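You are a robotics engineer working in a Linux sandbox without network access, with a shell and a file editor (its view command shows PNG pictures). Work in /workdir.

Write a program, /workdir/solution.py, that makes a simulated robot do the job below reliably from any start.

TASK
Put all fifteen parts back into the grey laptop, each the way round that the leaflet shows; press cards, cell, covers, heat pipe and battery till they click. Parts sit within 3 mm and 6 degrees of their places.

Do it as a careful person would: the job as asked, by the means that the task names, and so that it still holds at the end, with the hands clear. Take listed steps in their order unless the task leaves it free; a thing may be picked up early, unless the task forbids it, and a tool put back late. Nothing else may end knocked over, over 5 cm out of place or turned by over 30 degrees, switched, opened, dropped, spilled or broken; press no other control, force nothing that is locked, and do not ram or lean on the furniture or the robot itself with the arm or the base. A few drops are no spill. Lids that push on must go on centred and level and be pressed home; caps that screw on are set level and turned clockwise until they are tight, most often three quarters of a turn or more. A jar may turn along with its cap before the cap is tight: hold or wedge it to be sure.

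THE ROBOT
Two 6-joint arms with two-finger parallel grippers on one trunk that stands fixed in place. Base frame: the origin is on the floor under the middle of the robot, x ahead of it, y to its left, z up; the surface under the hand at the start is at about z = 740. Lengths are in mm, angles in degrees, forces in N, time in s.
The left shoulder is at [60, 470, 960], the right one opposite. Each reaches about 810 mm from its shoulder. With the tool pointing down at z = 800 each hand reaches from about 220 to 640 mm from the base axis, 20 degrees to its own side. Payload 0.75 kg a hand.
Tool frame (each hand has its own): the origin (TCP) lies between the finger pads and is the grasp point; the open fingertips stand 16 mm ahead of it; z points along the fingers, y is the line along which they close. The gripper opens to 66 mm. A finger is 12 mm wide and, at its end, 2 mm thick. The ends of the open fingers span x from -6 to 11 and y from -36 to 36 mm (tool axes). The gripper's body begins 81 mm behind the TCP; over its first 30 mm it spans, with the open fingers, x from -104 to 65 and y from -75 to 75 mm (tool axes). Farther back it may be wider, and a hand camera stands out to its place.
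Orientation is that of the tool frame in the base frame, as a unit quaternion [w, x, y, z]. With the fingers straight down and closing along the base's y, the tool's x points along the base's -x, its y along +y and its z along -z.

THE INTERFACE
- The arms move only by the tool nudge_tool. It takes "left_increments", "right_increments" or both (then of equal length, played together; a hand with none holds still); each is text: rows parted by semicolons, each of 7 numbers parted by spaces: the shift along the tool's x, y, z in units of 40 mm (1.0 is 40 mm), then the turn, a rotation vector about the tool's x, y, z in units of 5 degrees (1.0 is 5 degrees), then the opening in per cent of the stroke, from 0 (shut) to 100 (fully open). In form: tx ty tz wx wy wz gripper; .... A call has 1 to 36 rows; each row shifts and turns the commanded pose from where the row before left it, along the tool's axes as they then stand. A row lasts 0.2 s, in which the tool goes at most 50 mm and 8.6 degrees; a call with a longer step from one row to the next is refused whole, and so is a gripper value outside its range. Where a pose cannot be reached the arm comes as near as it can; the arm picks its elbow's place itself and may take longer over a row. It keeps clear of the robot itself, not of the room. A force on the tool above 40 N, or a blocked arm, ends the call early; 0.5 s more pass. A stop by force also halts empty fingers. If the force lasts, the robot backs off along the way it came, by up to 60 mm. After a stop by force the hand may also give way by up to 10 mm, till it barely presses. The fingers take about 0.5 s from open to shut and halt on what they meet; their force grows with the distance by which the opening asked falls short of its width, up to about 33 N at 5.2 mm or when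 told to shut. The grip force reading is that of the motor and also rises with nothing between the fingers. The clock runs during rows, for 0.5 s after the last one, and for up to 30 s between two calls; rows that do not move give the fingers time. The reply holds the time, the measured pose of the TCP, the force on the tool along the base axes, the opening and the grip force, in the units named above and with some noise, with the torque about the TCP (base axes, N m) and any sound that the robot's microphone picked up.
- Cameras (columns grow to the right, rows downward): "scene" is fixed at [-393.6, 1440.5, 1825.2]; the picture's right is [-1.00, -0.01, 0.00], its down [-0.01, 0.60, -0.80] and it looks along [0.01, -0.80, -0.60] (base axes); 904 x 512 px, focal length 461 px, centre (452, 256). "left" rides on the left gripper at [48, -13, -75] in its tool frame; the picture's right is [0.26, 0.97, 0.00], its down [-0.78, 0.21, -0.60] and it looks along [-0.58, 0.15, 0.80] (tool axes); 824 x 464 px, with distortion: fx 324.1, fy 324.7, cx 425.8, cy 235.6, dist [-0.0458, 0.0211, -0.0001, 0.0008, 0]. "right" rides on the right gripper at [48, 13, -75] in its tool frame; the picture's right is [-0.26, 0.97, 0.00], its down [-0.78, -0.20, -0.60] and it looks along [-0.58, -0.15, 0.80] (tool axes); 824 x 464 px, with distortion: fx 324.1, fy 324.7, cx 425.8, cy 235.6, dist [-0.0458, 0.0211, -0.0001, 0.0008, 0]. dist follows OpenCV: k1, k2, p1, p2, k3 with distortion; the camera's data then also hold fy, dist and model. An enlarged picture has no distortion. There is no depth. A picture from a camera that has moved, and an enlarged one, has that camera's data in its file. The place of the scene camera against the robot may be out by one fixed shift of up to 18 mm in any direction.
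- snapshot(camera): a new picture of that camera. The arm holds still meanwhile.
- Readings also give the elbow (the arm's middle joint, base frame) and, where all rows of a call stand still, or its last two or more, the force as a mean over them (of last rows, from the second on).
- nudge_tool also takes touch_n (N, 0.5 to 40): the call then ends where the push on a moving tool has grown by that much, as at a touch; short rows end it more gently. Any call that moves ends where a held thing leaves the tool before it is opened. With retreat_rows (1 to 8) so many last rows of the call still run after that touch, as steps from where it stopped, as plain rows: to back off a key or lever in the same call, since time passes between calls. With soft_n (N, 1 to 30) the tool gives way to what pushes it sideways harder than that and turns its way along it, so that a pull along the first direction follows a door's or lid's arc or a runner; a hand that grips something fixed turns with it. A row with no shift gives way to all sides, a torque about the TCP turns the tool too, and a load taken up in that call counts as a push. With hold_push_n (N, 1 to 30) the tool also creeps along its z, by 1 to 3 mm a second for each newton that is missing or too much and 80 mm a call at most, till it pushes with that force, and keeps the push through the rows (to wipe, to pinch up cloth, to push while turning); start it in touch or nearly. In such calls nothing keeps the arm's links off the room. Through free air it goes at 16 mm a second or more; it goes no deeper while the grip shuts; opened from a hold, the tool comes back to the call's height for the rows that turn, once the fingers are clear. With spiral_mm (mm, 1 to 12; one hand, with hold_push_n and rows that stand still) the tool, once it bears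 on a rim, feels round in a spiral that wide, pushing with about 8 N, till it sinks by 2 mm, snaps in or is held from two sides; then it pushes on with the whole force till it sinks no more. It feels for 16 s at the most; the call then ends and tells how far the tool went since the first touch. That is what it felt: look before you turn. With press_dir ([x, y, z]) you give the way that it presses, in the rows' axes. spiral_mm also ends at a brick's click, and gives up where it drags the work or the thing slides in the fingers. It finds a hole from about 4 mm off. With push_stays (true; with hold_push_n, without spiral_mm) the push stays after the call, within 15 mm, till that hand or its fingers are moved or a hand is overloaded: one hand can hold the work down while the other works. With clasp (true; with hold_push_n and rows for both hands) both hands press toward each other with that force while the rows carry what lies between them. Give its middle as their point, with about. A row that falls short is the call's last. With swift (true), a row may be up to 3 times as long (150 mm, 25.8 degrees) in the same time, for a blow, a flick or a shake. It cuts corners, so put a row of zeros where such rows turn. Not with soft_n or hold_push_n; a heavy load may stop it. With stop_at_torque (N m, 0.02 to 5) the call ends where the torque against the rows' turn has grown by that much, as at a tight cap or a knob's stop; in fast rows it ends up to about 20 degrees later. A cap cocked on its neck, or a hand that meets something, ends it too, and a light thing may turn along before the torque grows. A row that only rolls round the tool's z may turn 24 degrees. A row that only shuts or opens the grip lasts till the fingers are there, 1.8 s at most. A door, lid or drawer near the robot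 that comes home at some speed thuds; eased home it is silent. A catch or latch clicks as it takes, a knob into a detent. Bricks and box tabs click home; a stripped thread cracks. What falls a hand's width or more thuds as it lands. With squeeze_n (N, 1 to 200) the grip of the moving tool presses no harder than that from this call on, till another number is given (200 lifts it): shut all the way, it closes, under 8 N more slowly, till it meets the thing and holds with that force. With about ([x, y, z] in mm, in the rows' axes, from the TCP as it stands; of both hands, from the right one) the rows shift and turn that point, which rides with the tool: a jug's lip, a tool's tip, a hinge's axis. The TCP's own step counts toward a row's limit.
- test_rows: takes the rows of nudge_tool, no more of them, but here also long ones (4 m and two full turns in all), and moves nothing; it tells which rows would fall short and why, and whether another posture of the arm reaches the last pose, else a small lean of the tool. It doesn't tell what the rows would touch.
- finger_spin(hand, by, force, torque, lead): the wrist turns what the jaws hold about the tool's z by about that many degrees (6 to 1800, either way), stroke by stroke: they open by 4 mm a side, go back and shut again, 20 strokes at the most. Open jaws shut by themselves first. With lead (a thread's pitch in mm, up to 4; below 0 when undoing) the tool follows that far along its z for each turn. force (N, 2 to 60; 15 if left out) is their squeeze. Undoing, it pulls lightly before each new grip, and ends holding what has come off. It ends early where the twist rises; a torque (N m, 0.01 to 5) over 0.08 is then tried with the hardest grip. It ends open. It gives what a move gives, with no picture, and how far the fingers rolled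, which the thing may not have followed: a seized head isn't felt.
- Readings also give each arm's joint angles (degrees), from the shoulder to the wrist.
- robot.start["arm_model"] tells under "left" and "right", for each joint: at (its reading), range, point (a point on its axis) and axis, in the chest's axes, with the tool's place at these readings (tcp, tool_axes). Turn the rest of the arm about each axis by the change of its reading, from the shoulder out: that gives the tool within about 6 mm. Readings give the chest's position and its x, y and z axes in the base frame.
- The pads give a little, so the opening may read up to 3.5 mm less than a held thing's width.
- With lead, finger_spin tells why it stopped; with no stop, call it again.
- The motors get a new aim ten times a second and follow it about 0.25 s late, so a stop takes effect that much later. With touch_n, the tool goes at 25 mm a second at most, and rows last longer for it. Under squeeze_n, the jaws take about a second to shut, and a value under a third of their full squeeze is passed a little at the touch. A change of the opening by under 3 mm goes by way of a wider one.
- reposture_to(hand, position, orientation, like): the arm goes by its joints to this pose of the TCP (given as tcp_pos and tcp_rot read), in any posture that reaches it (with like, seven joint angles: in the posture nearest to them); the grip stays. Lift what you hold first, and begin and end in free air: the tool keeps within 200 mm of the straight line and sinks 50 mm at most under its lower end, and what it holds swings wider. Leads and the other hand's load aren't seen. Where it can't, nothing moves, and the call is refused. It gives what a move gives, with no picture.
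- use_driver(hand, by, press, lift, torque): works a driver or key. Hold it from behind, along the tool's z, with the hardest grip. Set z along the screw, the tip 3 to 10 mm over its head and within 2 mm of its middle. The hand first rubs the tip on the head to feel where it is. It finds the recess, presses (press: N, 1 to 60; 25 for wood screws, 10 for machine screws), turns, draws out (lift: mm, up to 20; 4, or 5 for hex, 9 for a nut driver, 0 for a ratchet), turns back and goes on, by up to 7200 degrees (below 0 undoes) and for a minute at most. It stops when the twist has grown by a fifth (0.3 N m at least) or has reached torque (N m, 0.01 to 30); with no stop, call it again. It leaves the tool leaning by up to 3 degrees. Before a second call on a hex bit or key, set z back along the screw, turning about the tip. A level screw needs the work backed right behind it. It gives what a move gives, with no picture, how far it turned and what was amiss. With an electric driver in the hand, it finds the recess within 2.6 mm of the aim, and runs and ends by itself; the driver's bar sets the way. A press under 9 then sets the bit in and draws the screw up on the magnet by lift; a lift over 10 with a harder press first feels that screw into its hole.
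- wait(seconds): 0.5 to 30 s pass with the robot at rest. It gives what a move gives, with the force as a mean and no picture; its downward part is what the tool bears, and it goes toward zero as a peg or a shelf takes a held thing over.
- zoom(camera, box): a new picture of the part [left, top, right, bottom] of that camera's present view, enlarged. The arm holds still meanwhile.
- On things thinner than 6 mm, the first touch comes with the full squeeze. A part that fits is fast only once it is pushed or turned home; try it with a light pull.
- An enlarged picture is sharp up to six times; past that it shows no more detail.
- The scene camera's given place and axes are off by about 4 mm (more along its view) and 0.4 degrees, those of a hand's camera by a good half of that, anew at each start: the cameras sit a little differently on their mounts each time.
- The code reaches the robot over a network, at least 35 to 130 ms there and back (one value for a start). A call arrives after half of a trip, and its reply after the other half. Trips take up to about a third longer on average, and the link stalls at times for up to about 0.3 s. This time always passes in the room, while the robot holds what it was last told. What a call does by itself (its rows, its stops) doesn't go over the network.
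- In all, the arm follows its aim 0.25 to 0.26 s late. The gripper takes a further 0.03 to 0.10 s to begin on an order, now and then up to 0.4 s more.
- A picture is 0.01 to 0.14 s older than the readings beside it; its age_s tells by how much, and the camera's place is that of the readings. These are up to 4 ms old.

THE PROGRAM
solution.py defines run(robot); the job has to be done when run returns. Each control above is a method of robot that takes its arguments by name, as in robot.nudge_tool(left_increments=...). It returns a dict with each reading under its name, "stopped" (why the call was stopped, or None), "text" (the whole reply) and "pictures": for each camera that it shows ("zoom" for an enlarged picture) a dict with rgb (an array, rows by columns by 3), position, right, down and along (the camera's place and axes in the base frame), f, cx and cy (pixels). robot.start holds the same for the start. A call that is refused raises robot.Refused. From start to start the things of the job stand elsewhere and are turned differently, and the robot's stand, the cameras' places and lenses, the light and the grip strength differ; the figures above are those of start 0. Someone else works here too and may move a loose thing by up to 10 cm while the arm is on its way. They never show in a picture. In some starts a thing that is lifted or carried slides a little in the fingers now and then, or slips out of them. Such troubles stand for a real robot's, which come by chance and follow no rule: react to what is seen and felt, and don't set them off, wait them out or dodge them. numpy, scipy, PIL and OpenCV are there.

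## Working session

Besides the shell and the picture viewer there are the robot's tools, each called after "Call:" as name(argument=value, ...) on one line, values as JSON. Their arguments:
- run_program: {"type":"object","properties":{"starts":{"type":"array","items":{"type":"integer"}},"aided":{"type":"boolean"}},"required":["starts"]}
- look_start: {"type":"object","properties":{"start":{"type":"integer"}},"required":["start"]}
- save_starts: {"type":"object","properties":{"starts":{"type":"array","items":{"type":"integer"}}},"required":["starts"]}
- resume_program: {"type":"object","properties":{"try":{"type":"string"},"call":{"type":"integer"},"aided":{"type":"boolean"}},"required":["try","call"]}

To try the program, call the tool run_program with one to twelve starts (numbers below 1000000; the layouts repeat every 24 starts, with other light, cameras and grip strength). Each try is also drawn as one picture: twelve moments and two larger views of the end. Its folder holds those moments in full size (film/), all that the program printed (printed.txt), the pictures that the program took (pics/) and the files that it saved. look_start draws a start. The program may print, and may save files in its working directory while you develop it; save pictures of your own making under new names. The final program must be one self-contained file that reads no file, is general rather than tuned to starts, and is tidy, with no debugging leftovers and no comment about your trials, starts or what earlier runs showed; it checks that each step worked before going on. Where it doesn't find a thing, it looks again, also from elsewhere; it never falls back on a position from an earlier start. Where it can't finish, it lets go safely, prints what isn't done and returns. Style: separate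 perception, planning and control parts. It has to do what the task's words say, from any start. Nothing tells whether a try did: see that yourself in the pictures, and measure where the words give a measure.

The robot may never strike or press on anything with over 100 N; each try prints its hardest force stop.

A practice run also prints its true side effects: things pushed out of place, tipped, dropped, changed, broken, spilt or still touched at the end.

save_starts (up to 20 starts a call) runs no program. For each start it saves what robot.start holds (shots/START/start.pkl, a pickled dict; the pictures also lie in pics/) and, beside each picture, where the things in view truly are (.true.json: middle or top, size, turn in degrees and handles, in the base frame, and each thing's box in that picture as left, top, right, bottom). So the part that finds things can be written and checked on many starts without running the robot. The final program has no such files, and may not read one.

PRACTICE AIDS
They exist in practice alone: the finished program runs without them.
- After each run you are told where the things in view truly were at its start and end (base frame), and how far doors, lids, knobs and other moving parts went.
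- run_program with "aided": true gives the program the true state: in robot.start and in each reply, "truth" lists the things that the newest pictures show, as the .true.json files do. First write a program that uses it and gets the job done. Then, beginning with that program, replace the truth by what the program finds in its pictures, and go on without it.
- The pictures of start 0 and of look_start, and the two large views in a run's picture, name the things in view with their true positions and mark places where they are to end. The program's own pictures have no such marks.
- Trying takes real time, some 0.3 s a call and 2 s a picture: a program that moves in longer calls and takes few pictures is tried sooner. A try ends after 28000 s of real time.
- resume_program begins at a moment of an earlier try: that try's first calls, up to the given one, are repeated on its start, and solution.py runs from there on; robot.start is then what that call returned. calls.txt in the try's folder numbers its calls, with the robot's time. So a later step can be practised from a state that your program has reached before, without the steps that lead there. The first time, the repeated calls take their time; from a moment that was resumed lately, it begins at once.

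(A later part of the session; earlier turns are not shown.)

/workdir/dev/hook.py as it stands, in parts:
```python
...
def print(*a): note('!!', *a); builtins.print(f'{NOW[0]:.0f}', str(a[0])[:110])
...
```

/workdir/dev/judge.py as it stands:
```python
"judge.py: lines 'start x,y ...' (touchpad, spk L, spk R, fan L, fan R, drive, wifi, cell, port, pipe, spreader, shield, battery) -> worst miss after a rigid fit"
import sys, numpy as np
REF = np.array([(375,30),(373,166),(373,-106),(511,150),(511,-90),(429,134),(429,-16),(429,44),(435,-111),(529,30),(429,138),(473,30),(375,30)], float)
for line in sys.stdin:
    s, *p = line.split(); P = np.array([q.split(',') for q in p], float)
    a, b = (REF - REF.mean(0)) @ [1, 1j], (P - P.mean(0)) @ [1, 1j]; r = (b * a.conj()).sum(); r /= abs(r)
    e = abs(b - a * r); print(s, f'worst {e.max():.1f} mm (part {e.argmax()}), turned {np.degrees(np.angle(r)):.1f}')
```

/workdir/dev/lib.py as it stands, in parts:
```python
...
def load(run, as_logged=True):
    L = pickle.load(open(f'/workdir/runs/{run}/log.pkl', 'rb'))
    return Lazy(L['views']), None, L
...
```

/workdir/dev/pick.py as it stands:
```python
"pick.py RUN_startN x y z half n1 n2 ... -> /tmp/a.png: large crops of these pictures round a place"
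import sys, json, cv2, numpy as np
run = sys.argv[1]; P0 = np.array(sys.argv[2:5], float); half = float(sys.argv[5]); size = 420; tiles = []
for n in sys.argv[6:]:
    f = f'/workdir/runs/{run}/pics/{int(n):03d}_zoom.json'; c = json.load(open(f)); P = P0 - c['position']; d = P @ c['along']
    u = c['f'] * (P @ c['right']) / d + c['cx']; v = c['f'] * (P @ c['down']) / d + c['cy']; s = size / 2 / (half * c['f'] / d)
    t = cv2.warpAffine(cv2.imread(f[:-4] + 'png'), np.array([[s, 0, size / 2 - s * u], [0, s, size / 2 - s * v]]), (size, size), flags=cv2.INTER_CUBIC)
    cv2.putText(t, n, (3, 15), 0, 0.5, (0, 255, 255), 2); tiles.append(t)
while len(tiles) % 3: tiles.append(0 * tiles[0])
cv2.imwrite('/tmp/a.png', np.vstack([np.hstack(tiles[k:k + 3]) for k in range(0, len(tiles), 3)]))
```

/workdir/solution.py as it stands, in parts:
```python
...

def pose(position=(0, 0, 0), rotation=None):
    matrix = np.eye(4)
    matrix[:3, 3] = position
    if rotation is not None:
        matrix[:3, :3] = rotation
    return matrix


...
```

View /tmp/a.png

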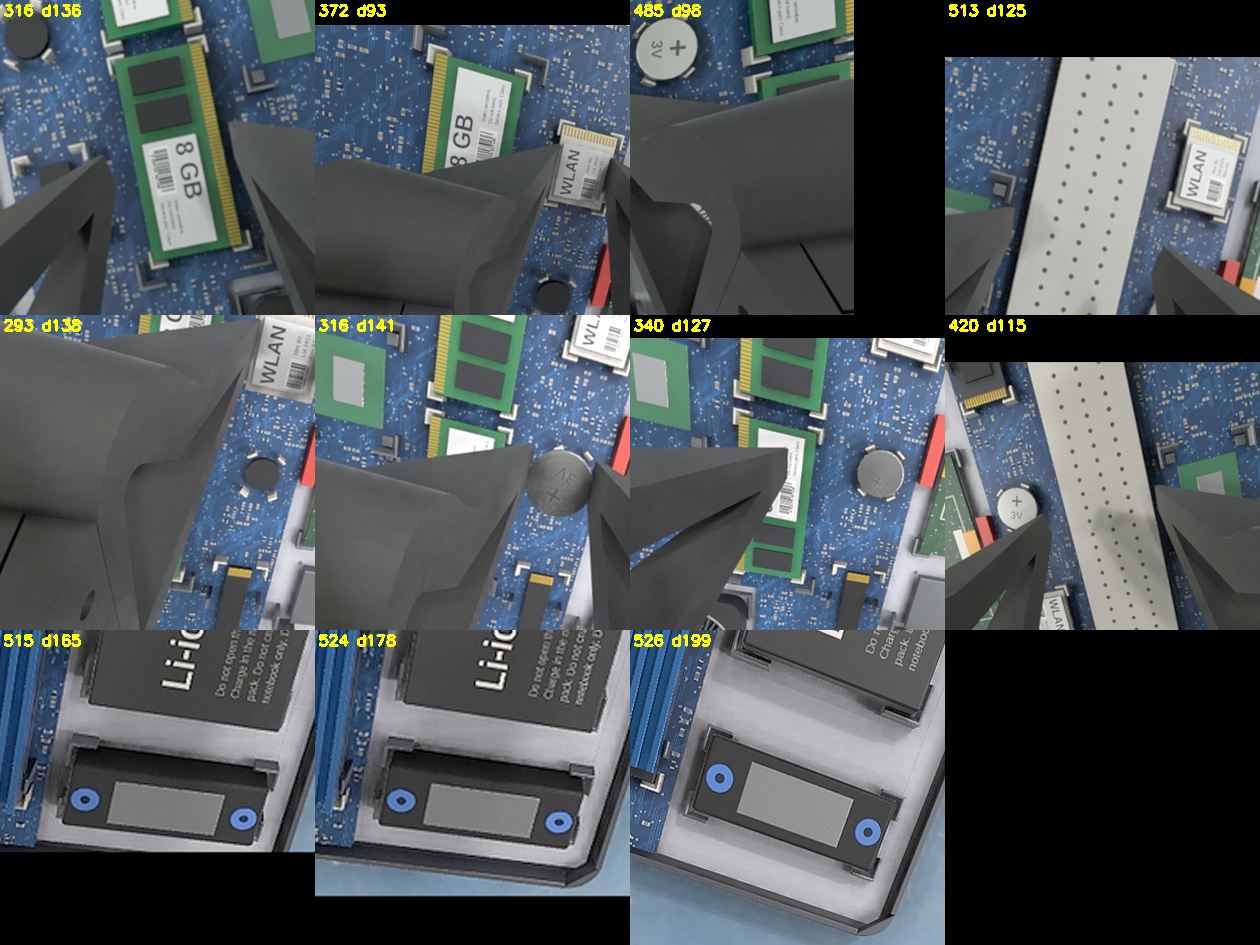

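Call:
run_program(starts=[178,179,180,181,182,183,185,186,187,188,189,196])

```text
start 178: the program ran to its end; ended at 735 s after 517 calls; force stops 0; side effects: none; picture: runs/036_start178/film.png
truly, at the start (base frame, mm): laptop touchpad middle [425.0, 457.0, 754.0], turned -90.0 degrees; laptop speaker middle [737.0, 385.0, 745.0], turned 15.0 degrees; laptop speaker middle [579.0, -448.0, 745.0], turned 78.0 degrees; cooling fan middle [439.0, 315.0, 749.0], turned -162.0 degrees; cooling fan middle [275.0, -172.0, 749.0], turned -119.0 degrees; green memory module middle [406.0, -221.0, 754.0], turned -87.0 degrees; green memory module middle [408.0, -325.0, 754.0], turned -91.0 degrees; black drive card middle [505.0, 460.0, 754.0], turned -88.0 degrees; white wireless card middle [573.0, 323.0, 754.0], turned -90.0 degrees; clock cell middle [572.0, 388.0, 754.0], turned -90.0 degrees; red port board middle [564.0, -269.0, 756.0], turned -86.0 degrees; copper heat pipe middle [309.0, 52.0, 754.0], turned -85.0 degrees; blue heat spreader middle [505.0, 347.0, 754.0], turned -92.0 degrees; perforated shield middle [314.0, -325.0, 749.0], turned -72.0 degrees; slim battery middle [339.0, 478.0, 749.0], turned -97.0 degrees; pipe rest middle [315.0, 52.0, 747.0], turned -85.0 degrees
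truly, at the end (base frame, mm): laptop touchpad middle [425.0, 30.0, 751.0], turned -90.0 degrees; laptop speaker middle [423.0, 166.0, 754.0], turned -90.0 degrees; laptop speaker middle [423.0, -107.0, 754.0], turned 90.0 degrees; cooling fan middle [561.0, 150.0, 753.0], turned -90.0 degrees; cooling fan middle [561.0, -90.0, 753.0], turned -90.0 degrees; black drive card middle [479.0, 134.0, 755.0], turned -90.0 degrees; white wireless card middle [479.0, -16.0, 755.0], turned -90.0 degrees; clock cell middle [479.0, 44.0, 755.0], turned 79.0 degrees; red port board middle [485.0, -111.0, 758.0], turned -90.0 degrees; copper heat pipe middle [579.0, 30.0, 755.0], turned -90.0 degrees; blue heat spreader middle [479.0, 138.0, 760.0], turned -90.0 degrees; perforated shield middle [523.0, 30.0, 755.0], turned 90.0 degrees; slim battery middle [425.0, 30.0, 759.0], turned -90.0 degrees; wide parts board middle [460.0, 402.0, 746.0], turned -90.0 degrees; touchpad bracket middle [415.0, -830.0, 756.0], turned -92.0 degrees; narrow parts board middle [439.0, -272.0, 746.0], turned -89.0 degrees
all fifteen parts are fitted

start 179: the program ran to its end; ended at 621 s after 456 calls; force stops 0; side effects: none; picture: runs/036_start179/film.png
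truly, at the start (base frame, mm): laptop touchpad middle [410.0, 442.0, 754.0], turned -105.0 degrees; laptop speaker middle [564.0, 374.0, 750.0], turned 71.0 degrees; laptop speaker middle [223.0, -265.0, 748.0], turned -80.0 degrees; cooling fan middle [379.0, 326.0, 749.0], turned -101.0 degrees; cooling fan middle [605.0, -395.0, 744.0], turned -101.0 degrees; green memory module middle [368.0, -233.0, 754.0], turned -88.0 degrees; green memory module middle [368.0, -337.0, 754.0], turned -92.0 degrees; black drive card middle [488.0, 424.0, 754.0], turned -103.0 degrees; white wireless card middle [517.0, 273.0, 754.0], turned -105.0 degrees; clock cell middle [534.0, 336.0, 754.0], turned -105.0 degrees; red port board middle [525.0, -285.0, 756.0], turned -87.0 degrees; copper heat pipe middle [262.0, 43.0, 754.0], turned -83.0 degrees; blue heat spreader middle [459.0, 315.0, 754.0], turned -107.0 degrees; perforated shield middle [305.0, -248.0, 749.0], turned 86.0 degrees; slim battery middle [275.0, 375.0, 749.0], turned 78.0 degrees; pipe rest middle [268.0, 44.0, 747.0], turned -83.0 degrees
truly, at the end (base frame, mm): laptop touchpad middle [375.0, 30.0, 751.0], turned -90.0 degrees; laptop speaker middle [373.0, 166.0, 754.0], turned -90.0 degrees; laptop speaker middle [372.0, -106.0, 754.0], turned 90.0 degrees; cooling fan middle [510.0, 150.0, 753.0], turned -90.0 degrees; cooling fan middle [510.0, -90.0, 753.0], turned -90.0 degrees; black drive card middle [429.0, 134.0, 755.0], turned -91.0 degrees; white wireless card middle [429.0, -16.0, 755.0], turned -90.0 degrees; red port board middle [435.0, -111.0, 758.0], turned -90.0 degrees; copper heat pipe middle [529.0, 30.0, 755.0], turned -90.0 degrees; blue heat spreader middle [429.0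, 138.0, 760.0], turned -89.0 degrees; perforated shield middle [473.0, 30.0, 755.0], turned -90.0 degrees; slim battery middle [375.0, 30.0, 759.0], turned -90.0 degrees; wide parts board middle [430.0, 380.0, 746.0], turned -105.0 degrees; narrow parts board middle [400.0, -285.0, 746.0], turned -90.0 degrees; folded blue t-shirt middle [425.0, 843.0, 769.0], turned -89.0 degrees; folded grey t-shirt middle [421.0, 833.0, 749.0], turned -91.0 degrees
all fifteen parts are fitted

start 180: the program ran to its end; ended at 739 s after 521 calls; force stops 0; side effects: none; picture: runs/036_start180/film.png
truly, at the start (base frame, mm): laptop touchpad middle [415.0, 460.0, 754.0], turned -90.0 degrees; laptop speaker middle [597.0, 521.0, 750.0], turned -47.0 degrees; laptop speaker middle [581.0, -211.0, 750.0], turned -65.0 degrees; cooling fan middle [714.0, 381.0, 744.0], turned -100.0 degrees; cooling fan middle [501.0, -407.0, 747.0], turned -90.0 degrees; green memory module middle [496.0, -221.0, 754.0], turned -92.0 degrees; green memory module middle [489.0, -325.0, 754.0], turned -96.0 degrees; black drive card middle [495.0, 463.0, 754.0], turned -88.0 degrees; white wireless card middle [562.0, 325.0, 754.0], turned -90.0 degrees; clock cell middle [562.0, 390.0, 754.0], turned -90.0 degrees; red port board middle [649.0, -284.0, 756.0], turned -91.0 degrees; copper heat pipe middle [320.0, 101.0, 754.0], turned -91.0 degrees; blue heat spreader middle [495.0, 350.0, 754.0], turned -92.0 degrees; perforated shield middle [410.0, -210.0, 749.0], turned 77.0 degrees; slim battery middle [309.0, 466.0, 749.0], turned 84.0 degrees; pipe rest middle [326.0, 101.0, 747.0], turned -91.0 degrees
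truly, at the end (base frame, mm): laptop touchpad middle [425.0, 80.0, 751.0], turned -90.0 degrees; laptop speaker middle [423.0, 216.0, 754.0], turned 90.0 degrees; laptop speaker middle [423.0, -57.0, 754.0], turned -90.0 degrees; cooling fan middle [561.0, 200.0, 753.0], turned -90.0 degrees; cooling fan middle [561.0, -40.0, 753.0], turned -90.0 degrees; black drive card middle [479.0, 184.0, 755.0], turned -90.0 degrees; white wireless card middle [479.0, 34.0, 755.0], turned -90.0 degrees; clock cell middle [479.0, 94.0, 755.0], turned 79.0 degrees; red port board middle [485.0, -61.0, 758.0], turned -90.0 degrees; copper heat pipe middle [579.0, 80.0, 755.0], turned -90.0 degrees; blue heat spreader middle [479.0, 188.0, 760.0], turned -90.0 degrees; perforated shield middle [523.0, 80.0, 755.0], turned 90.0 degrees; slim battery middle [425.0, 80.0, 759.0], turned -90.0 degrees; wide parts board middle [450.0, 405.0, 746.0], turned -90.0 degrees; touchpad bracket middle [415.0, -780.0, 756.0], turned -92.0 degrees; parts board middle [460.0, -780.0, 746.0], turned -90.0 degrees
all fifteen parts are fitted

start 181: the program ran to its end; ended at 841 s after 590 calls; force stops 0; side effects: none; picture: runs/036_start181/film.png
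truly, at the start (base frame, mm): laptop touchpad middle [453.0, 507.0, 754.0], turned -90.0 degrees; laptop speaker middle [637.0, 632.0, 745.0], turned 19.0 degrees; laptop speaker middle [558.0, -276.0, 750.0], turned 158.0 degrees; cooling fan middle [448.0, 410.0, 749.0], turned 168.0 degrees; cooling fan middle [662.0, -313.0, 749.0], turned -86.0 degrees; green memory module middle [516.0, -140.0, 754.0], turned -92.0 degrees; green memory module middle [508.0, -243.0, 754.0], turned -96.0 degrees; black drive card middle [533.0, 509.0, 754.0], turned -88.0 degrees; white wireless card middle [599.0, 370.0, 754.0], turned -90.0 degrees; clock cell middle [599.0, 435.0, 754.0], turned -90.0 degrees; red port board middle [669.0, -203.0, 756.0], turned -91.0 degrees; copper heat pipe middle [349.0, 117.0, 754.0], turned -93.0 degrees; blue heat spreader middle [532.0, 396.0, 754.0], turned -92.0 degrees; perforated shield middle [435.0, -155.0, 749.0], turned 97.0 degrees; slim battery middle [346.0, 431.0, 749.0], turned 106.0 degrees; pipe rest middle [355.0, 116.0, 747.0], turned -93.0 degrees
truly, at the end (base frame, mm): laptop touchpad middle [451.0, 154.0, 751.0], turned -91.0 degrees; laptop speaker middle [451.0, 290.0, 754.0], turned -91.0 degrees; laptop speaker middle [446.0, 18.0, 754.0], turned 89.0 degrees; cooling fan middle [589.0, 272.0, 753.0], turned -91.0 degrees; cooling fan middle [585.0, 31.0, 753.0], turned -91.0 degrees; black drive card middle [506.0, 257.0, 755.0], turned -91.0 degrees; white wireless card middle [504.0, 107.0, 755.0], turned -91.0 degrees; clock cell middle [505.0, 167.0, 755.0], turned -106.0 degrees; red port board middle [508.0, 12.0, 758.0], turned -91.0 degrees; copper heat pipe middle [605.0, 151.0, 755.0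], turned -91.0 degrees; blue heat spreader middle [507.0, 261.0, 760.0], turned 89.0 degrees; perforated shield middle [549.0, 152.0, 755.0], turned 89.0 degrees; slim battery middle [451.0, 154.0, 759.0], turned -91.0 degrees; wide parts board middle [487.0, 451.0, 746.0], turned -90.0 degrees; touchpad bracket middle [465.0, -730.0, 756.0], turned -92.0 degrees; parts board middle [510.0, -730.0, 746.0], turned -90.0 degrees
drawing the laptop nearer: stopped in row 4 (left hand): the held thing left the tool; the commanded pose is now the measured one
all fifteen parts are fitted

start 182: the program ran to its end; ended at 821 s after 587 calls; force stops 0; side effects: none; picture: runs/036_start182/film.png
truly, at the start (base frame, mm): laptop touchpad middle [465.0, 360.0, 754.0], turned -90.0 degrees; laptop speaker middle [587.0, 471.0, 745.0], turned -85.0 degrees; laptop speaker middle [478.0, -497.0, 748.0], turned -144.0 degrees; cooling fan middle [664.0, 236.0, 749.0], turned 2.0 degrees; cooling fan middle [582.0, -460.0, 749.0], turned 179.0 degrees; green memory module middle [489.0, -314.0, 754.0], turned -91.0 degrees; green memory module middle [484.0, -418.0, 754.0], turned -95.0 degrees; black drive card middle [545.0, 363.0, 754.0], turned -88.0 degrees; white wireless card middle [612.0, 225.0, 754.0], turned -90.0 degrees; clock cell middle [612.0, 290.0, 754.0], turned -90.0 degrees; red port board middle [643.0, -374.0, 756.0], turned -90.0 degrees; copper heat pipe middle [355.0, -36.0, 754.0], turned -95.0 degrees; blue heat spreader middle [545.0, 250.0, 754.0], turned -92.0 degrees; perforated shield middle [364.0, -290.0, 749.0], turned -75.0 degrees; slim battery middle [344.0, 263.0, 749.0], turned -89.0 degrees; wide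 parts board middle [500.0, 305.0, 746.0], turned -90.0 degrees
truly, at the end (base frame, mm): laptop touchpad middle [449.0, -46.0, 751.0], turned -89.0 degrees; laptop speaker middle [444.0, 90.0, 754.0], turned -89.0 degrees; laptop speaker middle [448.0, -183.0, 754.0], turned 91.0 degrees; cooling fan middle [582.0, 75.0, 753.0], turned -89.0 degrees; cooling fan middle [585.0, -165.0, 753.0], turned -90.0 degrees; black drive card middle [501.0, 58.0, 755.0], turned -89.0 degrees; white wireless card middle [503.0, -92.0, 755.0], turned -88.0 degrees; clock cell middle [502.0, -32.0, 755.0], turned -103.0 degrees; red port board middle [510.0, -187.0, 758.0], turned -89.0 degrees; copper heat pipe middle [602.0, -45.0, 755.0], turned -90.0 degrees; blue heat spreader middle [501.0, 62.0, 760.0], turned -89.0 degrees; perforated shield middle [546.0, -46.0, 755.0], turned -89.0 degrees; slim battery middle [448.0, -47.0, 759.0], turned -89.0 degrees; narrow parts board middle [518.0, -368.0, 746.0], turned -93.0 degrees; wide parts board middle [499.0, 305.0, 746.0], turned -90.0 degrees; folded blue t-shirt middle [525.0, 793.0, 769.0], turned -89.0 degrees
all fifteen parts are fitted

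start 183: the program ran to its end; ended at 751 s after 532 calls; force stops 0; side effects: none; picture: runs/036_start183/film.png
truly, at the start (base frame, mm): laptop touchpad middle [415.0, 460.0, 754.0], turned -90.0 degrees; laptop speaker middle [679.0, 346.0, 745.0], turned 78.0 degrees; laptop speaker middle [287.0, -264.0, 748.0], turned -143.0 degrees; cooling fan middle [399.0, 306.0, 749.0], turned -19.0 degrees; cooling fan middle [562.0, -164.0, 749.0], turned -124.0 degrees; green memory module middle [422.0, -226.0, 754.0], turned -77.0 degrees; green memory module middle [442.0, -328.0, 754.0], turned -81.0 degrees; black drive card middle [495.0, 463.0, 754.0], turned -88.0 degrees; white wireless card middle [562.0, 325.0, 754.0], turned -90.0 degrees; clock cell middle [562.0, 390.0, 754.0], turned -90.0 degrees; red port board middle [586.0, -246.0, 756.0], turned -76.0 degrees; copper heat pipe middle [314.0, 94.0, 754.0], turned -88.0 degrees; blue heat spreader middle [495.0, 350.0, 754.0], turned -92.0 degrees; perforated shield middle [586.0, -347.0, 749.0], turned 156.0 degrees; slim battery middle [282.0, 457.0, 748.0], turned -87.0 degrees; pipe rest middle [320.0, 94.0, 747.0], turned -88.0 degrees
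truly, at the end (base frame, mm): laptop touchpad middle [425.0, 80.0, 751.0], turned -90.0 degrees; laptop speaker middle [423.0, 216.0, 754.0], turned -90.0 degrees; laptop speaker middle [423.0, -56.0, 754.0], turned 90.0 degrees; cooling fan middle [561.0, 200.0, 753.0], turned -90.0 degrees; cooling fan middle [561.0, -40.0, 753.0], turned -90.0 degrees; black drive card middle [479.0, 184.0, 755.0], turned -90.0 degrees; white wireless card middle [479.0, 34.0, 755.0], turned -90.0 degrees; clock cell middle [479.0, 94.0, 755.0], turned 76.0 degrees; red port board middle [485.0, -61.0, 758.0], turned -90.0 degrees; copper heat pipe middle [579.0, 80.0, 755.0], turned -90.0 degrees; blue heat spreader middle [479.0, 188.0, 760.0], turned -90.0 degrees; perforated shield middle [523.0, 80.0, 755.0], turned -90.0 degrees; slim battery middle [425.0, 80.0, 759.0], turned -90.0 degrees; wide parts board middle [450.0, 405.0, 746.0], turned -90.0 degrees; touchpad bracket middle [415.0, -780.0, 756.0], turned -92.0 degrees; parts board middle [460.0, -780.0, 746.0], turned -90.0 degrees
all fifteen parts are fitted

start 185: the program ran to its end; ended at 753 s after 491 calls; force stops 0; side effects: none; picture: runs/036_start185/film.png
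truly, at the start (base frame, mm): laptop touchpad middle [409.0, 300.0, 754.0], turned -93.0 degrees; laptop speaker middle [551.0, 422.0, 745.0], turned 158.0 degrees; laptop speaker middle [394.0, -566.0, 745.0], turned -56.0 degrees; cooling fan middle [414.0, 461.0, 744.0], turned -126.0 degrees; cooling fan middle [533.0, -512.0, 747.0], turned 12.0 degrees; green memory module middle [438.0, -320.0, 754.0], turned -91.0 degrees; green memory module middle [433.0, -424.0, 754.0], turned -95.0 degrees; black drive card middle [489.0, 299.0, 754.0], turned -91.0 degrees; white wireless card middle [549.0, 158.0, 754.0], turned -93.0 degrees; clock cell middle [553.0, 223.0, 754.0], turned -93.0 degrees; red port board middle [593.0, -380.0, 756.0], turned -90.0 degrees; copper heat pipe middle [287.0, -45.0, 754.0], turned -88.0 degrees; blue heat spreader middle [484.0, 186.0, 754.0], turned -95.0 degrees; perforated shield middle [301.0, -300.0, 747.0], turned -101.0 degrees; slim battery middle [316.0, 256.0, 749.0], turned 74.0 degrees; pipe rest middle [293.0, -45.0, 747.0], turned -88.0 degrees
truly, at the end (base frame, mm): laptop touchpad middle [424.0, -70.0, 751.0], turned -90.0 degrees; laptop speaker middle [422.0, 65.0, 754.0], turned -90.0 degrees; laptop speaker middle [421.0, -207.0, 754.0], turned -90.0 degrees; cooling fan middle [560.0, 50.0, 753.0], turned -90.0 degrees; cooling fan middle [560.0, -190.0, 753.0], turned -90.0 degrees; black drive card middle [478.0, 33.0, 755.0], turned -90.0 degrees; white wireless card middle [478.0, -117.0, 755.0], turned -90.0 degrees; clock cell middle [478.0, -57.0, 755.0], turned 155.0 degrees; red port board middle [483.0, -212.0, 758.0], turned -89.0 degrees; copper heat pipe middle [578.0, -71.0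, 755.0], turned -91.0 degrees; blue heat spreader middle [478.0, 37.0, 760.0], turned -91.0 degrees; perforated shield middle [522.0, -71.0, 755.0], turned 90.0 degrees; slim battery middle [424.0, -71.0, 759.0], turned -90.0 degrees; folded blue t-shirt middle [475.0, 743.0, 769.0], turned -89.0 degrees; narrow parts board middle [468.0, -374.0, 746.0], turned -93.0 degrees; folded grey t-shirt middle [471.0, 733.0, 749.0], turned -91.0 degrees
wireless card: stopped in row 4 (left hand): the held thing left the tool; the commanded pose is now the measured one
all fifteen parts are fitted

start 186: the program ran to its end; ended at 782 s after 526 calls; force stops 0; side effects: none; picture: runs/036_start186/film.png
truly, at the start (base frame, mm): laptop touchpad middle [367.0, 467.0, 754.0], turned -96.0 degrees; laptop speaker middle [529.0, 491.0, 750.0], turned 113.0 degrees; laptop speaker middle [498.0, -182.0, 750.0], turned 63.0 degrees; cooling fan middle [565.0, 311.0, 748.0], turned -84.0 degrees; cooling fan middle [713.0, -190.0, 744.0], turned 92.0 degrees; green memory module middle [348.0, -200.0, 754.0], turned -89.0 degrees; green memory module middle [346.0, -304.0, 754.0], turned -93.0 degrees; black drive card middle [447.0, 462.0, 754.0], turned -94.0 degrees; white wireless card middle [499.0, 317.0, 754.0], turned -96.0 degrees; clock cell middle [506.0, 382.0, 754.0], turned -96.0 degrees; copper heat pipe middle [263.0, 98.0, 754.0], turned -92.0 degrees; blue heat spreader middle [435.0, 349.0, 754.0], turned -98.0 degrees; perforated shield middle [276.0, -375.0, 748.0], turned -85.0 degrees; slim battery middle [277.0, 421.0, 749.0], turned -96.0 degrees; pipe rest middle [269.0, 97.0, 747.0], turned -92.0 degrees; grey laptop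 middle [448.0, 80.0, 750.0], turned -90.0 degrees
truly, at the end (base frame, mm): laptop touchpad middle [375.0, 79.0, 751.0], turned -90.0 degrees; laptop speaker middle [372.0, 216.0, 754.0], turned -90.0 degrees; laptop speaker middle [372.0, -57.0, 754.0], turned -90.0 degrees; cooling fan middle [510.0, 200.0, 753.0], turned -90.0 degrees; cooling fan middle [511.0, -40.0, 753.0], turned -90.0 degrees; black drive card middle [429.0, 184.0, 755.0], turned -90.0 degrees; white wireless card middle [429.0, 34.0, 755.0], turned -90.0 degrees; clock cell middle [429.0, 94.0, 755.0], turned -28.0 degrees; red port board middle [435.0, -61.0, 758.0], turned -90.0 degrees; copper heat pipe middle [529.0, 80.0, 755.0], turned -90.0 degrees; blue heat spreader middle [429.0, 188.0, 760.0], turned -90.0 degrees; perforated shield middle [473.0, 80.0, 755.0], turned -90.0 degrees; slim battery middle [375.0, 80.0, 759.0], turned -90.0 degrees; wide parts board middle [396.0, 408.0, 746.0], turned -96.0 degrees; green touchpad middle [455.0, -780.0, 754.0], turned -87.0 degrees; touchpad bracket middle [365.0, -780.0, 756.0], turned -92.0 degrees
fan: the fan is no longer where it was
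all fifteen parts are fitted

start 187: the program ran to its end; ended at 761 s after 560 calls; force stops 0; side effects: none; picture: runs/036_start187/film.png
truly, at the start (base frame, mm): laptop touchpad middle [496.0, 465.0, 754.0], turned -101.0 degrees; laptop speaker middle [676.0, 167.0, 745.0], turned -164.0 degrees; laptop speaker middle [599.0, -167.0, 745.0], turned 89.0 degrees; cooling fan middle [474.0, 347.0, 749.0], turned -97.0 degrees; cooling fan middle [538.0, -473.0, 748.0], turned 122.0 degrees; green memory module middle [424.0, -267.0, 754.0], turned -100.0 degrees; green memory module middle [403.0, -369.0, 754.0], turned -104.0 degrees; black drive card middle [575.0, 454.0, 754.0], turned -99.0 degrees; white wireless card middle [616.0, 306.0, 754.0], turned -101.0 degrees; clock cell middle [628.0, 370.0, 754.0], turned -101.0 degrees; red port board middle [568.0, -350.0, 756.0], turned -99.0 degrees; copper heat pipe middle [307.0, 52.0, 754.0], turned -83.0 degrees; blue heat spreader middle [555.0, 343.0, 754.0], turned -103.0 degrees; perforated shield middle [322.0, -256.0, 749.0], turned -103.0 degrees; slim battery middle [402.0, 427.0, 749.0], turned -101.0 degrees; pipe rest middle [313.0, 53.0, 747.0], turned -83.0 degrees
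truly, at the end (base frame, mm): laptop touchpad middle [425.0, 30.0, 751.0], turned -90.0 degrees; laptop speaker middle [424.0, 166.0, 754.0], turned -90.0 degrees; laptop speaker middle [423.0, -106.0, 754.0], turned -90.0 degrees; cooling fan middle [561.0, 150.0, 753.0], turned -90.0 degrees; cooling fan middle [561.0, -90.0, 753.0], turned -90.0 degrees; black drive card middle [479.0, 134.0, 755.0], turned -90.0 degrees; white wireless card middle [479.0, -16.0, 755.0], turned -90.0 degrees; clock cell middle [479.0, 44.0, 755.0], turned -139.0 degrees; red port board middle [485.0, -111.0, 758.0], turned -90.0 degrees; copper heat pipe middle [579.0, 30.0, 755.0], turned -90.0 degrees; blue heat spreader middle [479.0, 138.0, 760.0], turned 90.0 degrees; perforated shield middle [523.0, 30.0, 755.0], turned -90.0 degrees; slim battery middle [425.0, 30.0, 759.0], turned -90.0 degrees; wide parts board middle [520.0, 405.0, 746.0], turned -101.0 degrees; narrow parts board middle [445.0, -325.0, 746.0], turned -102.0 degrees; touchpad bracket middle [415.0, -830.0, 756.0], turned -92.0 degrees
all fifteen parts are fitted

start 188: the program ran to its end; ended at 658 s after 468 calls; force stops 0; side effects: none; picture: runs/036_start188/film.png
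truly, at the start (base frame, mm): laptop touchpad middle [373.0, 412.0, 754.0], turned -77.0 degrees; laptop speaker middle [539.0, 493.0, 750.0], turned -90.0 degrees; laptop speaker middle [459.0, -256.0, 750.0], turned 155.0 degrees; cooling fan middle [394.0, 307.0, 749.0], turned 28.0 degrees; cooling fan middle [451.0, -458.0, 748.0], turned -179.0 degrees; green memory module middle [388.0, -284.0, 754.0], turned -88.0 degrees; green memory module middle [388.0, -388.0, 754.0], turned -92.0 degrees; black drive card middle [450.0, 433.0, 754.0], turned -75.0 degrees; white wireless card middle [546.0, 313.0, 754.0], turned -77.0 degrees; clock cell middle [532.0, 377.0, 754.0], turned -77.0 degrees; red port board middle [545.0, -338.0, 756.0], turned -87.0 degrees; copper heat pipe middle [265.0, 6.0, 754.0], turned -91.0 degrees; blue heat spreader middle [475.0, 323.0, 754.0], turned -79.0 degrees; perforated shield middle [257.0, -377.0, 748.0], turned 82.0 degrees; slim battery middle [302.0, 340.0, 749.0], turned -77.0 degrees; wide parts board middle [419.0, 366.0, 746.0], turned -77.0 degrees
truly, at the end (base frame, mm): laptop touchpad middle [374.0, 30.0, 751.0], turned -90.0 degrees; laptop speaker middle [372.0, 166.0, 754.0], turned 90.0 degrees; laptop speaker middle [372.0, -106.0, 754.0], turned 90.0 degrees; cooling fan middle [511.0, 150.0, 753.0], turned -90.0 degrees; cooling fan middle [511.0, -90.0, 753.0], turned -90.0 degrees; black drive card middle [429.0, 134.0, 755.0], turned -90.0 degrees; white wireless card middle [429.0, -16.0, 755.0], turned -90.0 degrees; clock cell middle [429.0, 44.0, 755.0], turned -2.0 degrees; red port board middle [435.0, -111.0, 758.0], turned -90.0 degrees; copper heat pipe middle [529.0, 30.0,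 755.0], turned -90.0 degrees; blue heat spreader middle [429.0, 138.0, 760.0], turned 90.0 degrees; perforated shield middle [473.0, 30.0, 755.0], turned -90.0 degrees; slim battery middle [375.0, 30.0, 759.0], turned -90.0 degrees; wide parts board middle [419.0, 366.0, 746.0], turned -77.0 degrees; narrow parts board middle [420.0, -337.0, 746.0], turned -90.0 degrees; touchpad bracket middle [365.0, -830.0, 756.0], turned -92.0 degrees
all fifteen parts are fitted

start 189: the program ran to its end; ended at 766 s after 545 calls; force stops 0; side effects: none; picture: runs/036_start189/film.png
truly, at the start (base frame, mm): laptop touchpad middle [434.0, 483.0, 754.0], turned -74.0 degrees; laptop speaker middle [618.0, 536.0, 750.0], turned -136.0 degrees; laptop speaker middle [497.0, -179.0, 750.0], turned 109.0 degrees; cooling fan middle [470.0, 391.0, 749.0], turned 46.0 degrees; cooling fan middle [691.0, -272.0, 744.0], turned 84.0 degrees; green memory module middle [418.0, -183.0, 754.0], turned -88.0 degrees; green memory module middle [418.0, -287.0, 754.0], turned -92.0 degrees; black drive card middle [510.0, 507.0, 754.0], turned -72.0 degrees; white wireless card middle [612.0, 393.0, 754.0], turned -74.0 degrees; clock cell middle [595.0, 455.0, 754.0], turned -74.0 degrees; red port board middle [575.0, -235.0, 756.0], turned -87.0 degrees; copper heat pipe middle [317.0, 66.0, 754.0], turned -95.0 degrees; blue heat spreader middle [541.0, 399.0, 754.0], turned -76.0 degrees; perforated shield middle [324.0, -192.0, 749.0], turned 52.0 degrees; slim battery middle [367.0, 407.0, 749.0], turned -74.0 degrees; pipe rest middle [323.0, 65.0, 747.0], turned -95.0 degrees
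truly, at the end (base frame, mm): laptop touchpad middle [424.0, 80.0, 751.0], turned -90.0 degrees; laptop speaker middle [422.0, 216.0, 754.0], turned -90.0 degrees; laptop speaker middle [423.0, -56.0, 754.0], turned 90.0 degrees; cooling fan middle [560.0, 200.0, 753.0], turned -90.0 degrees; cooling fan middle [561.0, -40.0, 753.0], turned -91.0 degrees; black drive card middle [479.0, 184.0, 755.0], turned -90.0 degrees; white wireless card middle [479.0, 34.0, 755.0], turned -88.0 degrees; clock cell middle [479.0, 94.0, 755.0], turned -89.0 degrees; red port board middle [485.0, -61.0, 758.0], turned -90.0 degrees; copper heat pipe middle [579.0, 80.0, 755.0], turned -90.0 degrees; blue heat spreader middle [479.0, 188.0, 760.0], turned 90.0 degrees; perforated shield middle [523.0, 80.0, 755.0], turned -90.0 degrees; slim battery middle [425.0, 80.0, 759.0], turned -90.0 degrees; wide parts board middle [483.0, 439.0, 746.0], turned -74.0 degrees; touchpad bracket middle [415.0, -780.0, 756.0], turned -92.0 degrees; parts board middle [460.0, -780.0, 746.0], turned -90.0 degrees
battery: stopped in row 11 (left hand): the held thing left the tool; the commanded pose is now the measured one
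all fifteen parts are fitted

start 196: the program ran to its end; ended at 846 s after 595 calls; force stops 2, the hardest at 40 N; side effects: none; picture: runs/036_start196/film.png
truly, at the start (base frame, mm): laptop touchpad middle [495.0, 434.0, 754.0], turned -88.0 degrees; laptop speaker middle [745.0, 446.0, 745.0], turned 139.0 degrees; laptop speaker middle [650.0, -430.0, 750.0], turned 73.0 degrees; cooling fan middle [511.0, 285.0, 749.0], turned -25.0 degrees; cooling fan middle [638.0, -326.0, 749.0], turned -176.0 degrees; green memory module middle [577.0, -279.0, 754.0], turned -84.0 degrees; green memory module middle [585.0, -383.0, 754.0], turned -88.0 degrees; black drive card middle [575.0, 440.0, 754.0], turned -86.0 degrees; white wireless card middle [647.0, 305.0, 754.0], turned -88.0 degrees; clock cell middle [645.0, 370.0, 754.0], turned -88.0 degrees; red port board middle [737.0, -319.0, 756.0], turned -83.0 degrees; copper heat pipe middle [407.0, 33.0, 754.0], turned -96.0 degrees; blue heat spreader middle [579.0, 327.0, 754.0], turned -90.0 degrees; perforated shield middle [468.0, -413.0, 749.0], turned 64.0 degrees; slim battery middle [412.0, 375.0, 749.0], turned -88.0 degrees; touchpad bracket middle [515.0, -830.0, 756.0], turned -92.0 degrees
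truly, at the end (base frame, mm): laptop touchpad middle [501.0, 54.0, 751.0], turned -91.0 degrees; laptop speaker middle [501.0, 191.0, 754.0], turned 89.0 degrees; laptop speaker middle [498.0, -82.0, 754.0], turned 90.0 degrees; cooling fan middle [638.0, 173.0, 753.0], turned -90.0 degrees; cooling fan middle [636.0, -67.0, 753.0], turned -91.0 degrees; black drive card middle [556.0, 158.0, 755.0], turned -91.0 degrees; white wireless card middle [555.0, 8.0, 755.0], turned -90.0 degrees; clock cell middle [555.0, 68.0, 755.0], turned -130.0 degrees; red port board middle [560.0, -87.0, 758.0], turned -91.0 degrees; copper heat pipe middle [655.0, 52.0, 755.0], turned -91.0 degrees; blue heat spreader middle [556.0, 162.0, 760.0], turned -90.0 degrees; perforated shield middle [599.0, 53.0, 755.0], turned -91.0 degrees; slim battery middle [501.0, 54.0, 759.0], turned -90.0 degrees; wide parts board middle [532.0, 380.0, 746.0], turned -88.0 degrees; touchpad bracket middle [515.0, -830.0, 756.0], turned -92.0 degrees; narrow parts board middle [613.0, -329.0, 746.0], turned -86.0 degrees
memory module: stopped in row 3 (left hand): the force on the tool passed its limit at 40 N (the readings are from after the stop); the commanded pose is now the measured one
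looking round: stopped in row 3 (left hand): the force on the tool passed its limit at 40 N (the readings are from after the stop); the commanded pose is now the measured one
all fifteen parts are fitted
```

```bash
cd /workdir; export OMP_NUM_THREADS=1; python dev/judge.py <<'E'
178 425,30 423,166 423,-107 561,150 561,-90 479,134 479,-16 479,44 485,-111 579,30 479,138 523,30 425,30
180 425,80 423,216 423,-57 561,200 561,-40 479,184 479,34 479,94 485,-61 579,80 479,188 523,80 425,80
181 451,154 451,290 446,18 589,272 585,31 506,257 504,107 505,167 508,12 605,151 507,261 549,152 451,154
182 449,-46 444,90 448,-183 582,75 585,-165 501,58 503,-92 502,-32 510,-187 602,-45 501,62 546,-46 448,-47
183 425,80 423,216 423,-56 561,200 561,-40 479,184 479,34 479,94 485,-61 579,80 479,188 523,80 425,80
185 424,-70 422,65 421,-207 560,50 560,-190 478,33 478,-117 478,-57 483,-212 578,-71 478,37 522,-71 424,-71
186 375,79 372,216 372,-57 510,200 511,-40 429,184 429,34 429,94 435,-61 529,80 429,188 473,80 375,80
187 425,30 424,166 423,-106 561,150 561,-90 479,134 479,-16 479,44 485,-111 579,30 479,138 523,30 425,30
188 374,30 372,166 372,-106 511,150 511,-90 429,134 429,-16 429,44 435,-111 529,30 429,138 473,30 375,30
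189 424,80 422,216 423,-56 560,200 561,-40 479,184 479,34 479,94 485,-61 579,80 479,188 523,80 425,80
196 501,54 501,191 498,-82 638,173 636,-67 556,158 555,8 555,68 560,-87 655,52 556,162 599,53 501,54
E
python dev/at.py 036_start179 429 44 756 40 380 9999 4; cp /tmp/a.png /tmp/b.png
python dev/hidden.py 036 178:523,30 179:473,30 180:523,80 181:549,152 182:546,-46 183:523,80 185:522,-71 186:473,80 187:523,30 188:473,30 189:523,80 196:599,53; python -c "
import cv2,numpy as np
cv2.imwrite('/tmp/a.png',np.vstack([cv2.imread(f'/tmp/{k}.png') for k in 'ab']))"; grep -n -B6 -A6 reposture runs/036_start196/calls.txt | cut -d: -f2- | head -50
```

```text
178 worst 0.9 mm (part 2), turned 0.0
180 worst 0.9 mm (part 2), turned 0.0
181 worst 0.7 mm (part 5), turned -1.0
182 worst 1.1 mm (part 0), turned 0.7
183 worst 0.0 mm (part 8), turned -0.0
185 worst 0.9 mm (part 4), turned -0.1
186 worst 1.2 mm (part 2), turned 0.1
187 worst 0.8 mm (part 1), turned -0.1
188 worst 0.8 mm (part 1), turned -0.0
189 worst 0.8 mm (part 0), turned 0.1
196 worst 0.9 mm (part 1), turned -0.6
[424, 426, 436, 439, 449, 452, 466, 469, 479, 482, 491]
226-226 364.7 s nudge_tool
227-227 365.7 s nudge_tool
228-228 367.3 s nudge_tool
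229-229 368.9 s nudge_tool
230-230 368.9 s zoom
231-231 371.0 s nudge_tool
232 371.9 s reposture_to
233-233 373.0 s nudge_tool
234 373.9 s reposture_to
235-235 378.3 s nudge_tool
236-236 380.7 s nudge_tool
237-237 380.8 s zoom
238-238 384.7 s nudge_tool
239-239 384.8 s zoom
240-240 386.3 s nudge_tool
```

View /tmp/a.png

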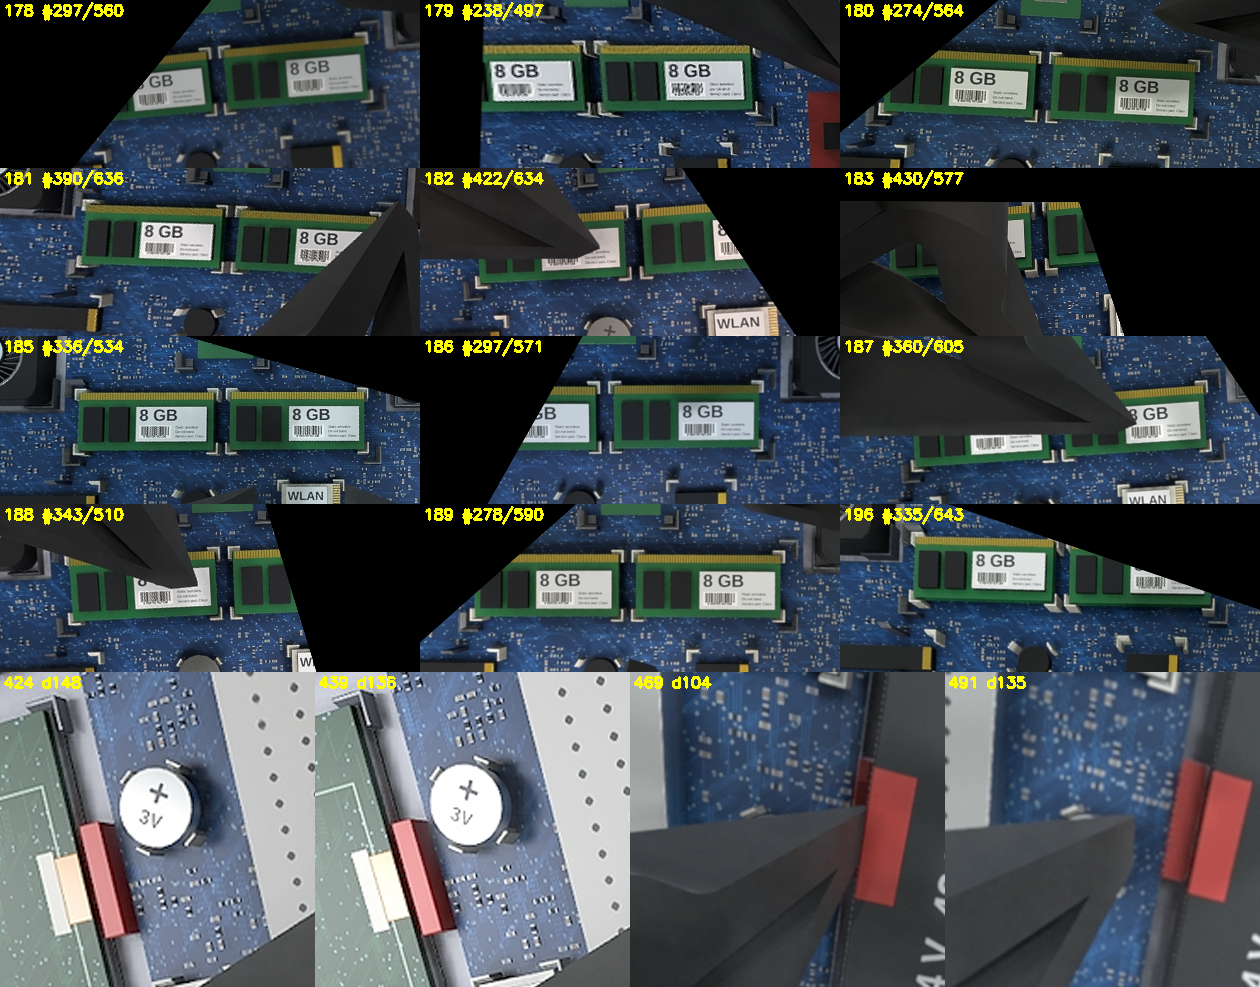

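```bash
cd /workdir; export OMP_NUM_THREADS=1; python - <<'E'
import cv2,numpy as np,glob,json
d='runs/036_start196/'
calls=[l.split() for l in open(d+'calls.txt') if l[0].isdigit()]
zs=[int(c[0]) for c in calls if c[-1]=='zoom']
ns=sorted(int(f.split('/')[-1].split('_')[0]) for f in glob.glob(d+'pics/*zoom.png'))
k=zs.index(230); T=[]
for j in (k-1,k,k+1):
    c=json.load(open(f'{d}pics/{ns[j]:03d}_zoom.json')); print(zs[j],ns[j],c['position'])
    im=cv2.resize(cv2.imread(f'{d}pics/{ns[j]:03d}_zoom.png'),(550,310)); cv2.putText(im,f'196 call {zs[j]}',(3,15),0,0.5,(0,255,255),2); T.append(im)
d='runs/036_start179/'
f=sorted(glob.glob(d+'film/*'))[-1]; c=json.load(open(d+'pics/000_scene.json')); im=cv2.imread(f); s=im.shape[1]/904
P=np.array([429,44,756])-c['position']; z=P@c['along']; u=s*(c['f']*(P@c['right'])/z+c['cx']); v=s*(c['f']*(P@c['down'])/z+c['cy']); m=5/s
t=cv2.warpAffine(im,np.array([[m,0,275-m*u],[0,m,155-m*v]]),(550,310),flags=cv2.INTER_CUBIC); t=(255*(t/255)**.7).astype('u1'); cv2.circle(t,(275,155),28,(0,255,255),1); U=[t]
ns=sorted(int(f.split('/')[-1].split('_')[0]) for f in glob.glob(d+'pics/*zoom.png'))
for n in ns[-2:]:
    im=cv2.resize(cv2.imread(f'{d}pics/{n:03d}_zoom.png'),(550,310)); cv2.putText(im,f'179 pic {n}',(3,15),0,0.5,(0,255,255),2); U.append(im)
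cv2.imwrite('/tmp/a.png',np.vstack([np.hstack(T),np.hstack(U)]))
E
cmp solution.py runs/036_start196/solution.py && cmp solution.py runs/035_start166/solution.py && echo same; grep -nE "open\(|pickle|truth|import " solution.py; sed -n 1,20p solution.py
```

```text
219 252 [598.0, 114.5, 882.1]
230 263 [614.6, 81.6, 891.1]
237 271 [555.3, -379.1, 1060.4]
same
6:import contextlib
7:import functools
8:import itertools
9:import math
10:from dataclasses import dataclass, replace
12:import cv2
13:import numpy as np
14:import scipy.fft
15:from scipy.optimize import least_squares
16:from scipy.spatial.transform import Rotation
17:from scipy.stats import qmc
"""Refit the fifteen parts of an opened laptop with a two-armed robot.

Layout: geometry, models, perception, planning, control, the job.
Lengths are in mm and angles in degrees. A pose is a 4x4 matrix; a_b maps frame b into frame a.
"""
import contextlib
import functools
import itertools
import math
from dataclasses import dataclass, replace

import cv2
import numpy as np
import scipy.fft
from scipy.optimize import least_squares
from scipy.spatial.transform import Rotation
from scipy.stats import qmc


class Trouble(Exception):
```

View /tmp/a.png

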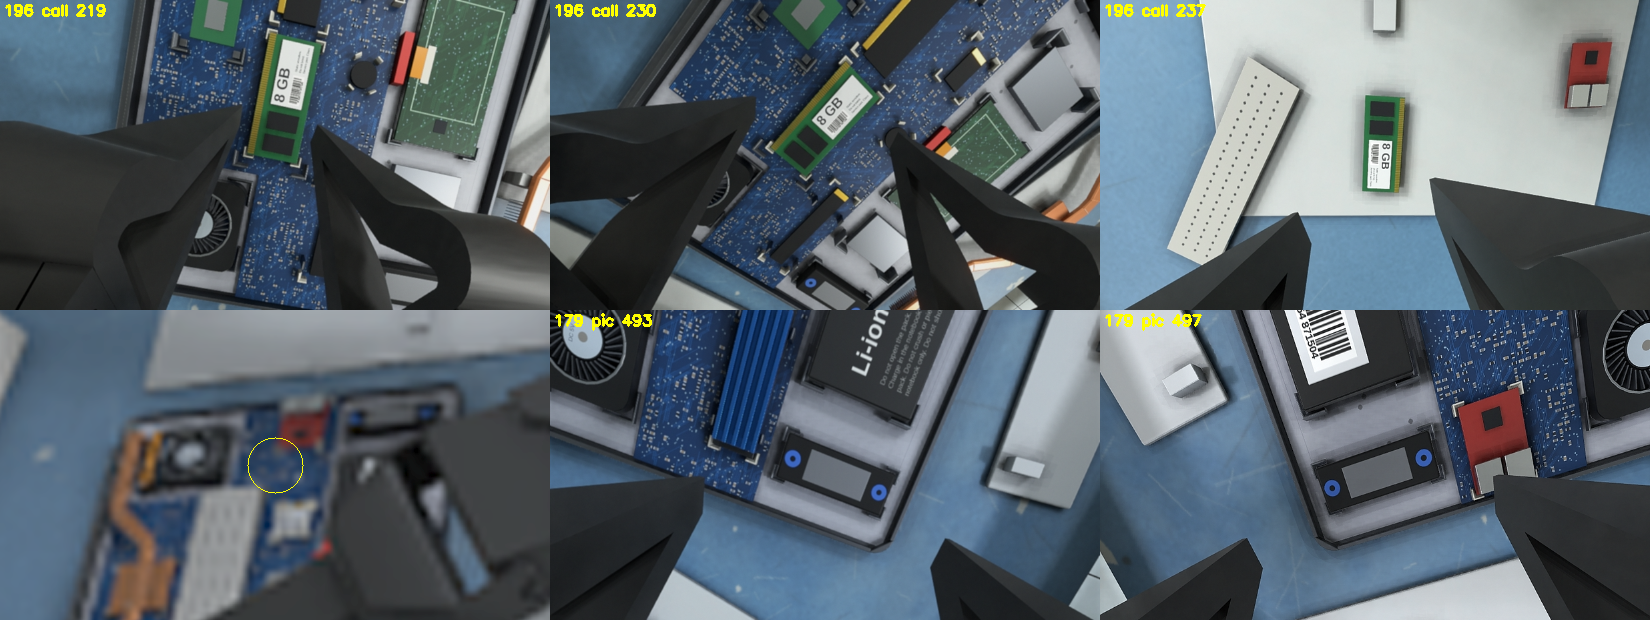

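```bash
cd /workdir; export OMP_NUM_THREADS=1; python dev/pick.py 036_start179 429 44 756 30 452 466 469 479 482 491; python -m py_compile solution.py && echo ok; rm -rf __pycache__
```

```text
ok
```

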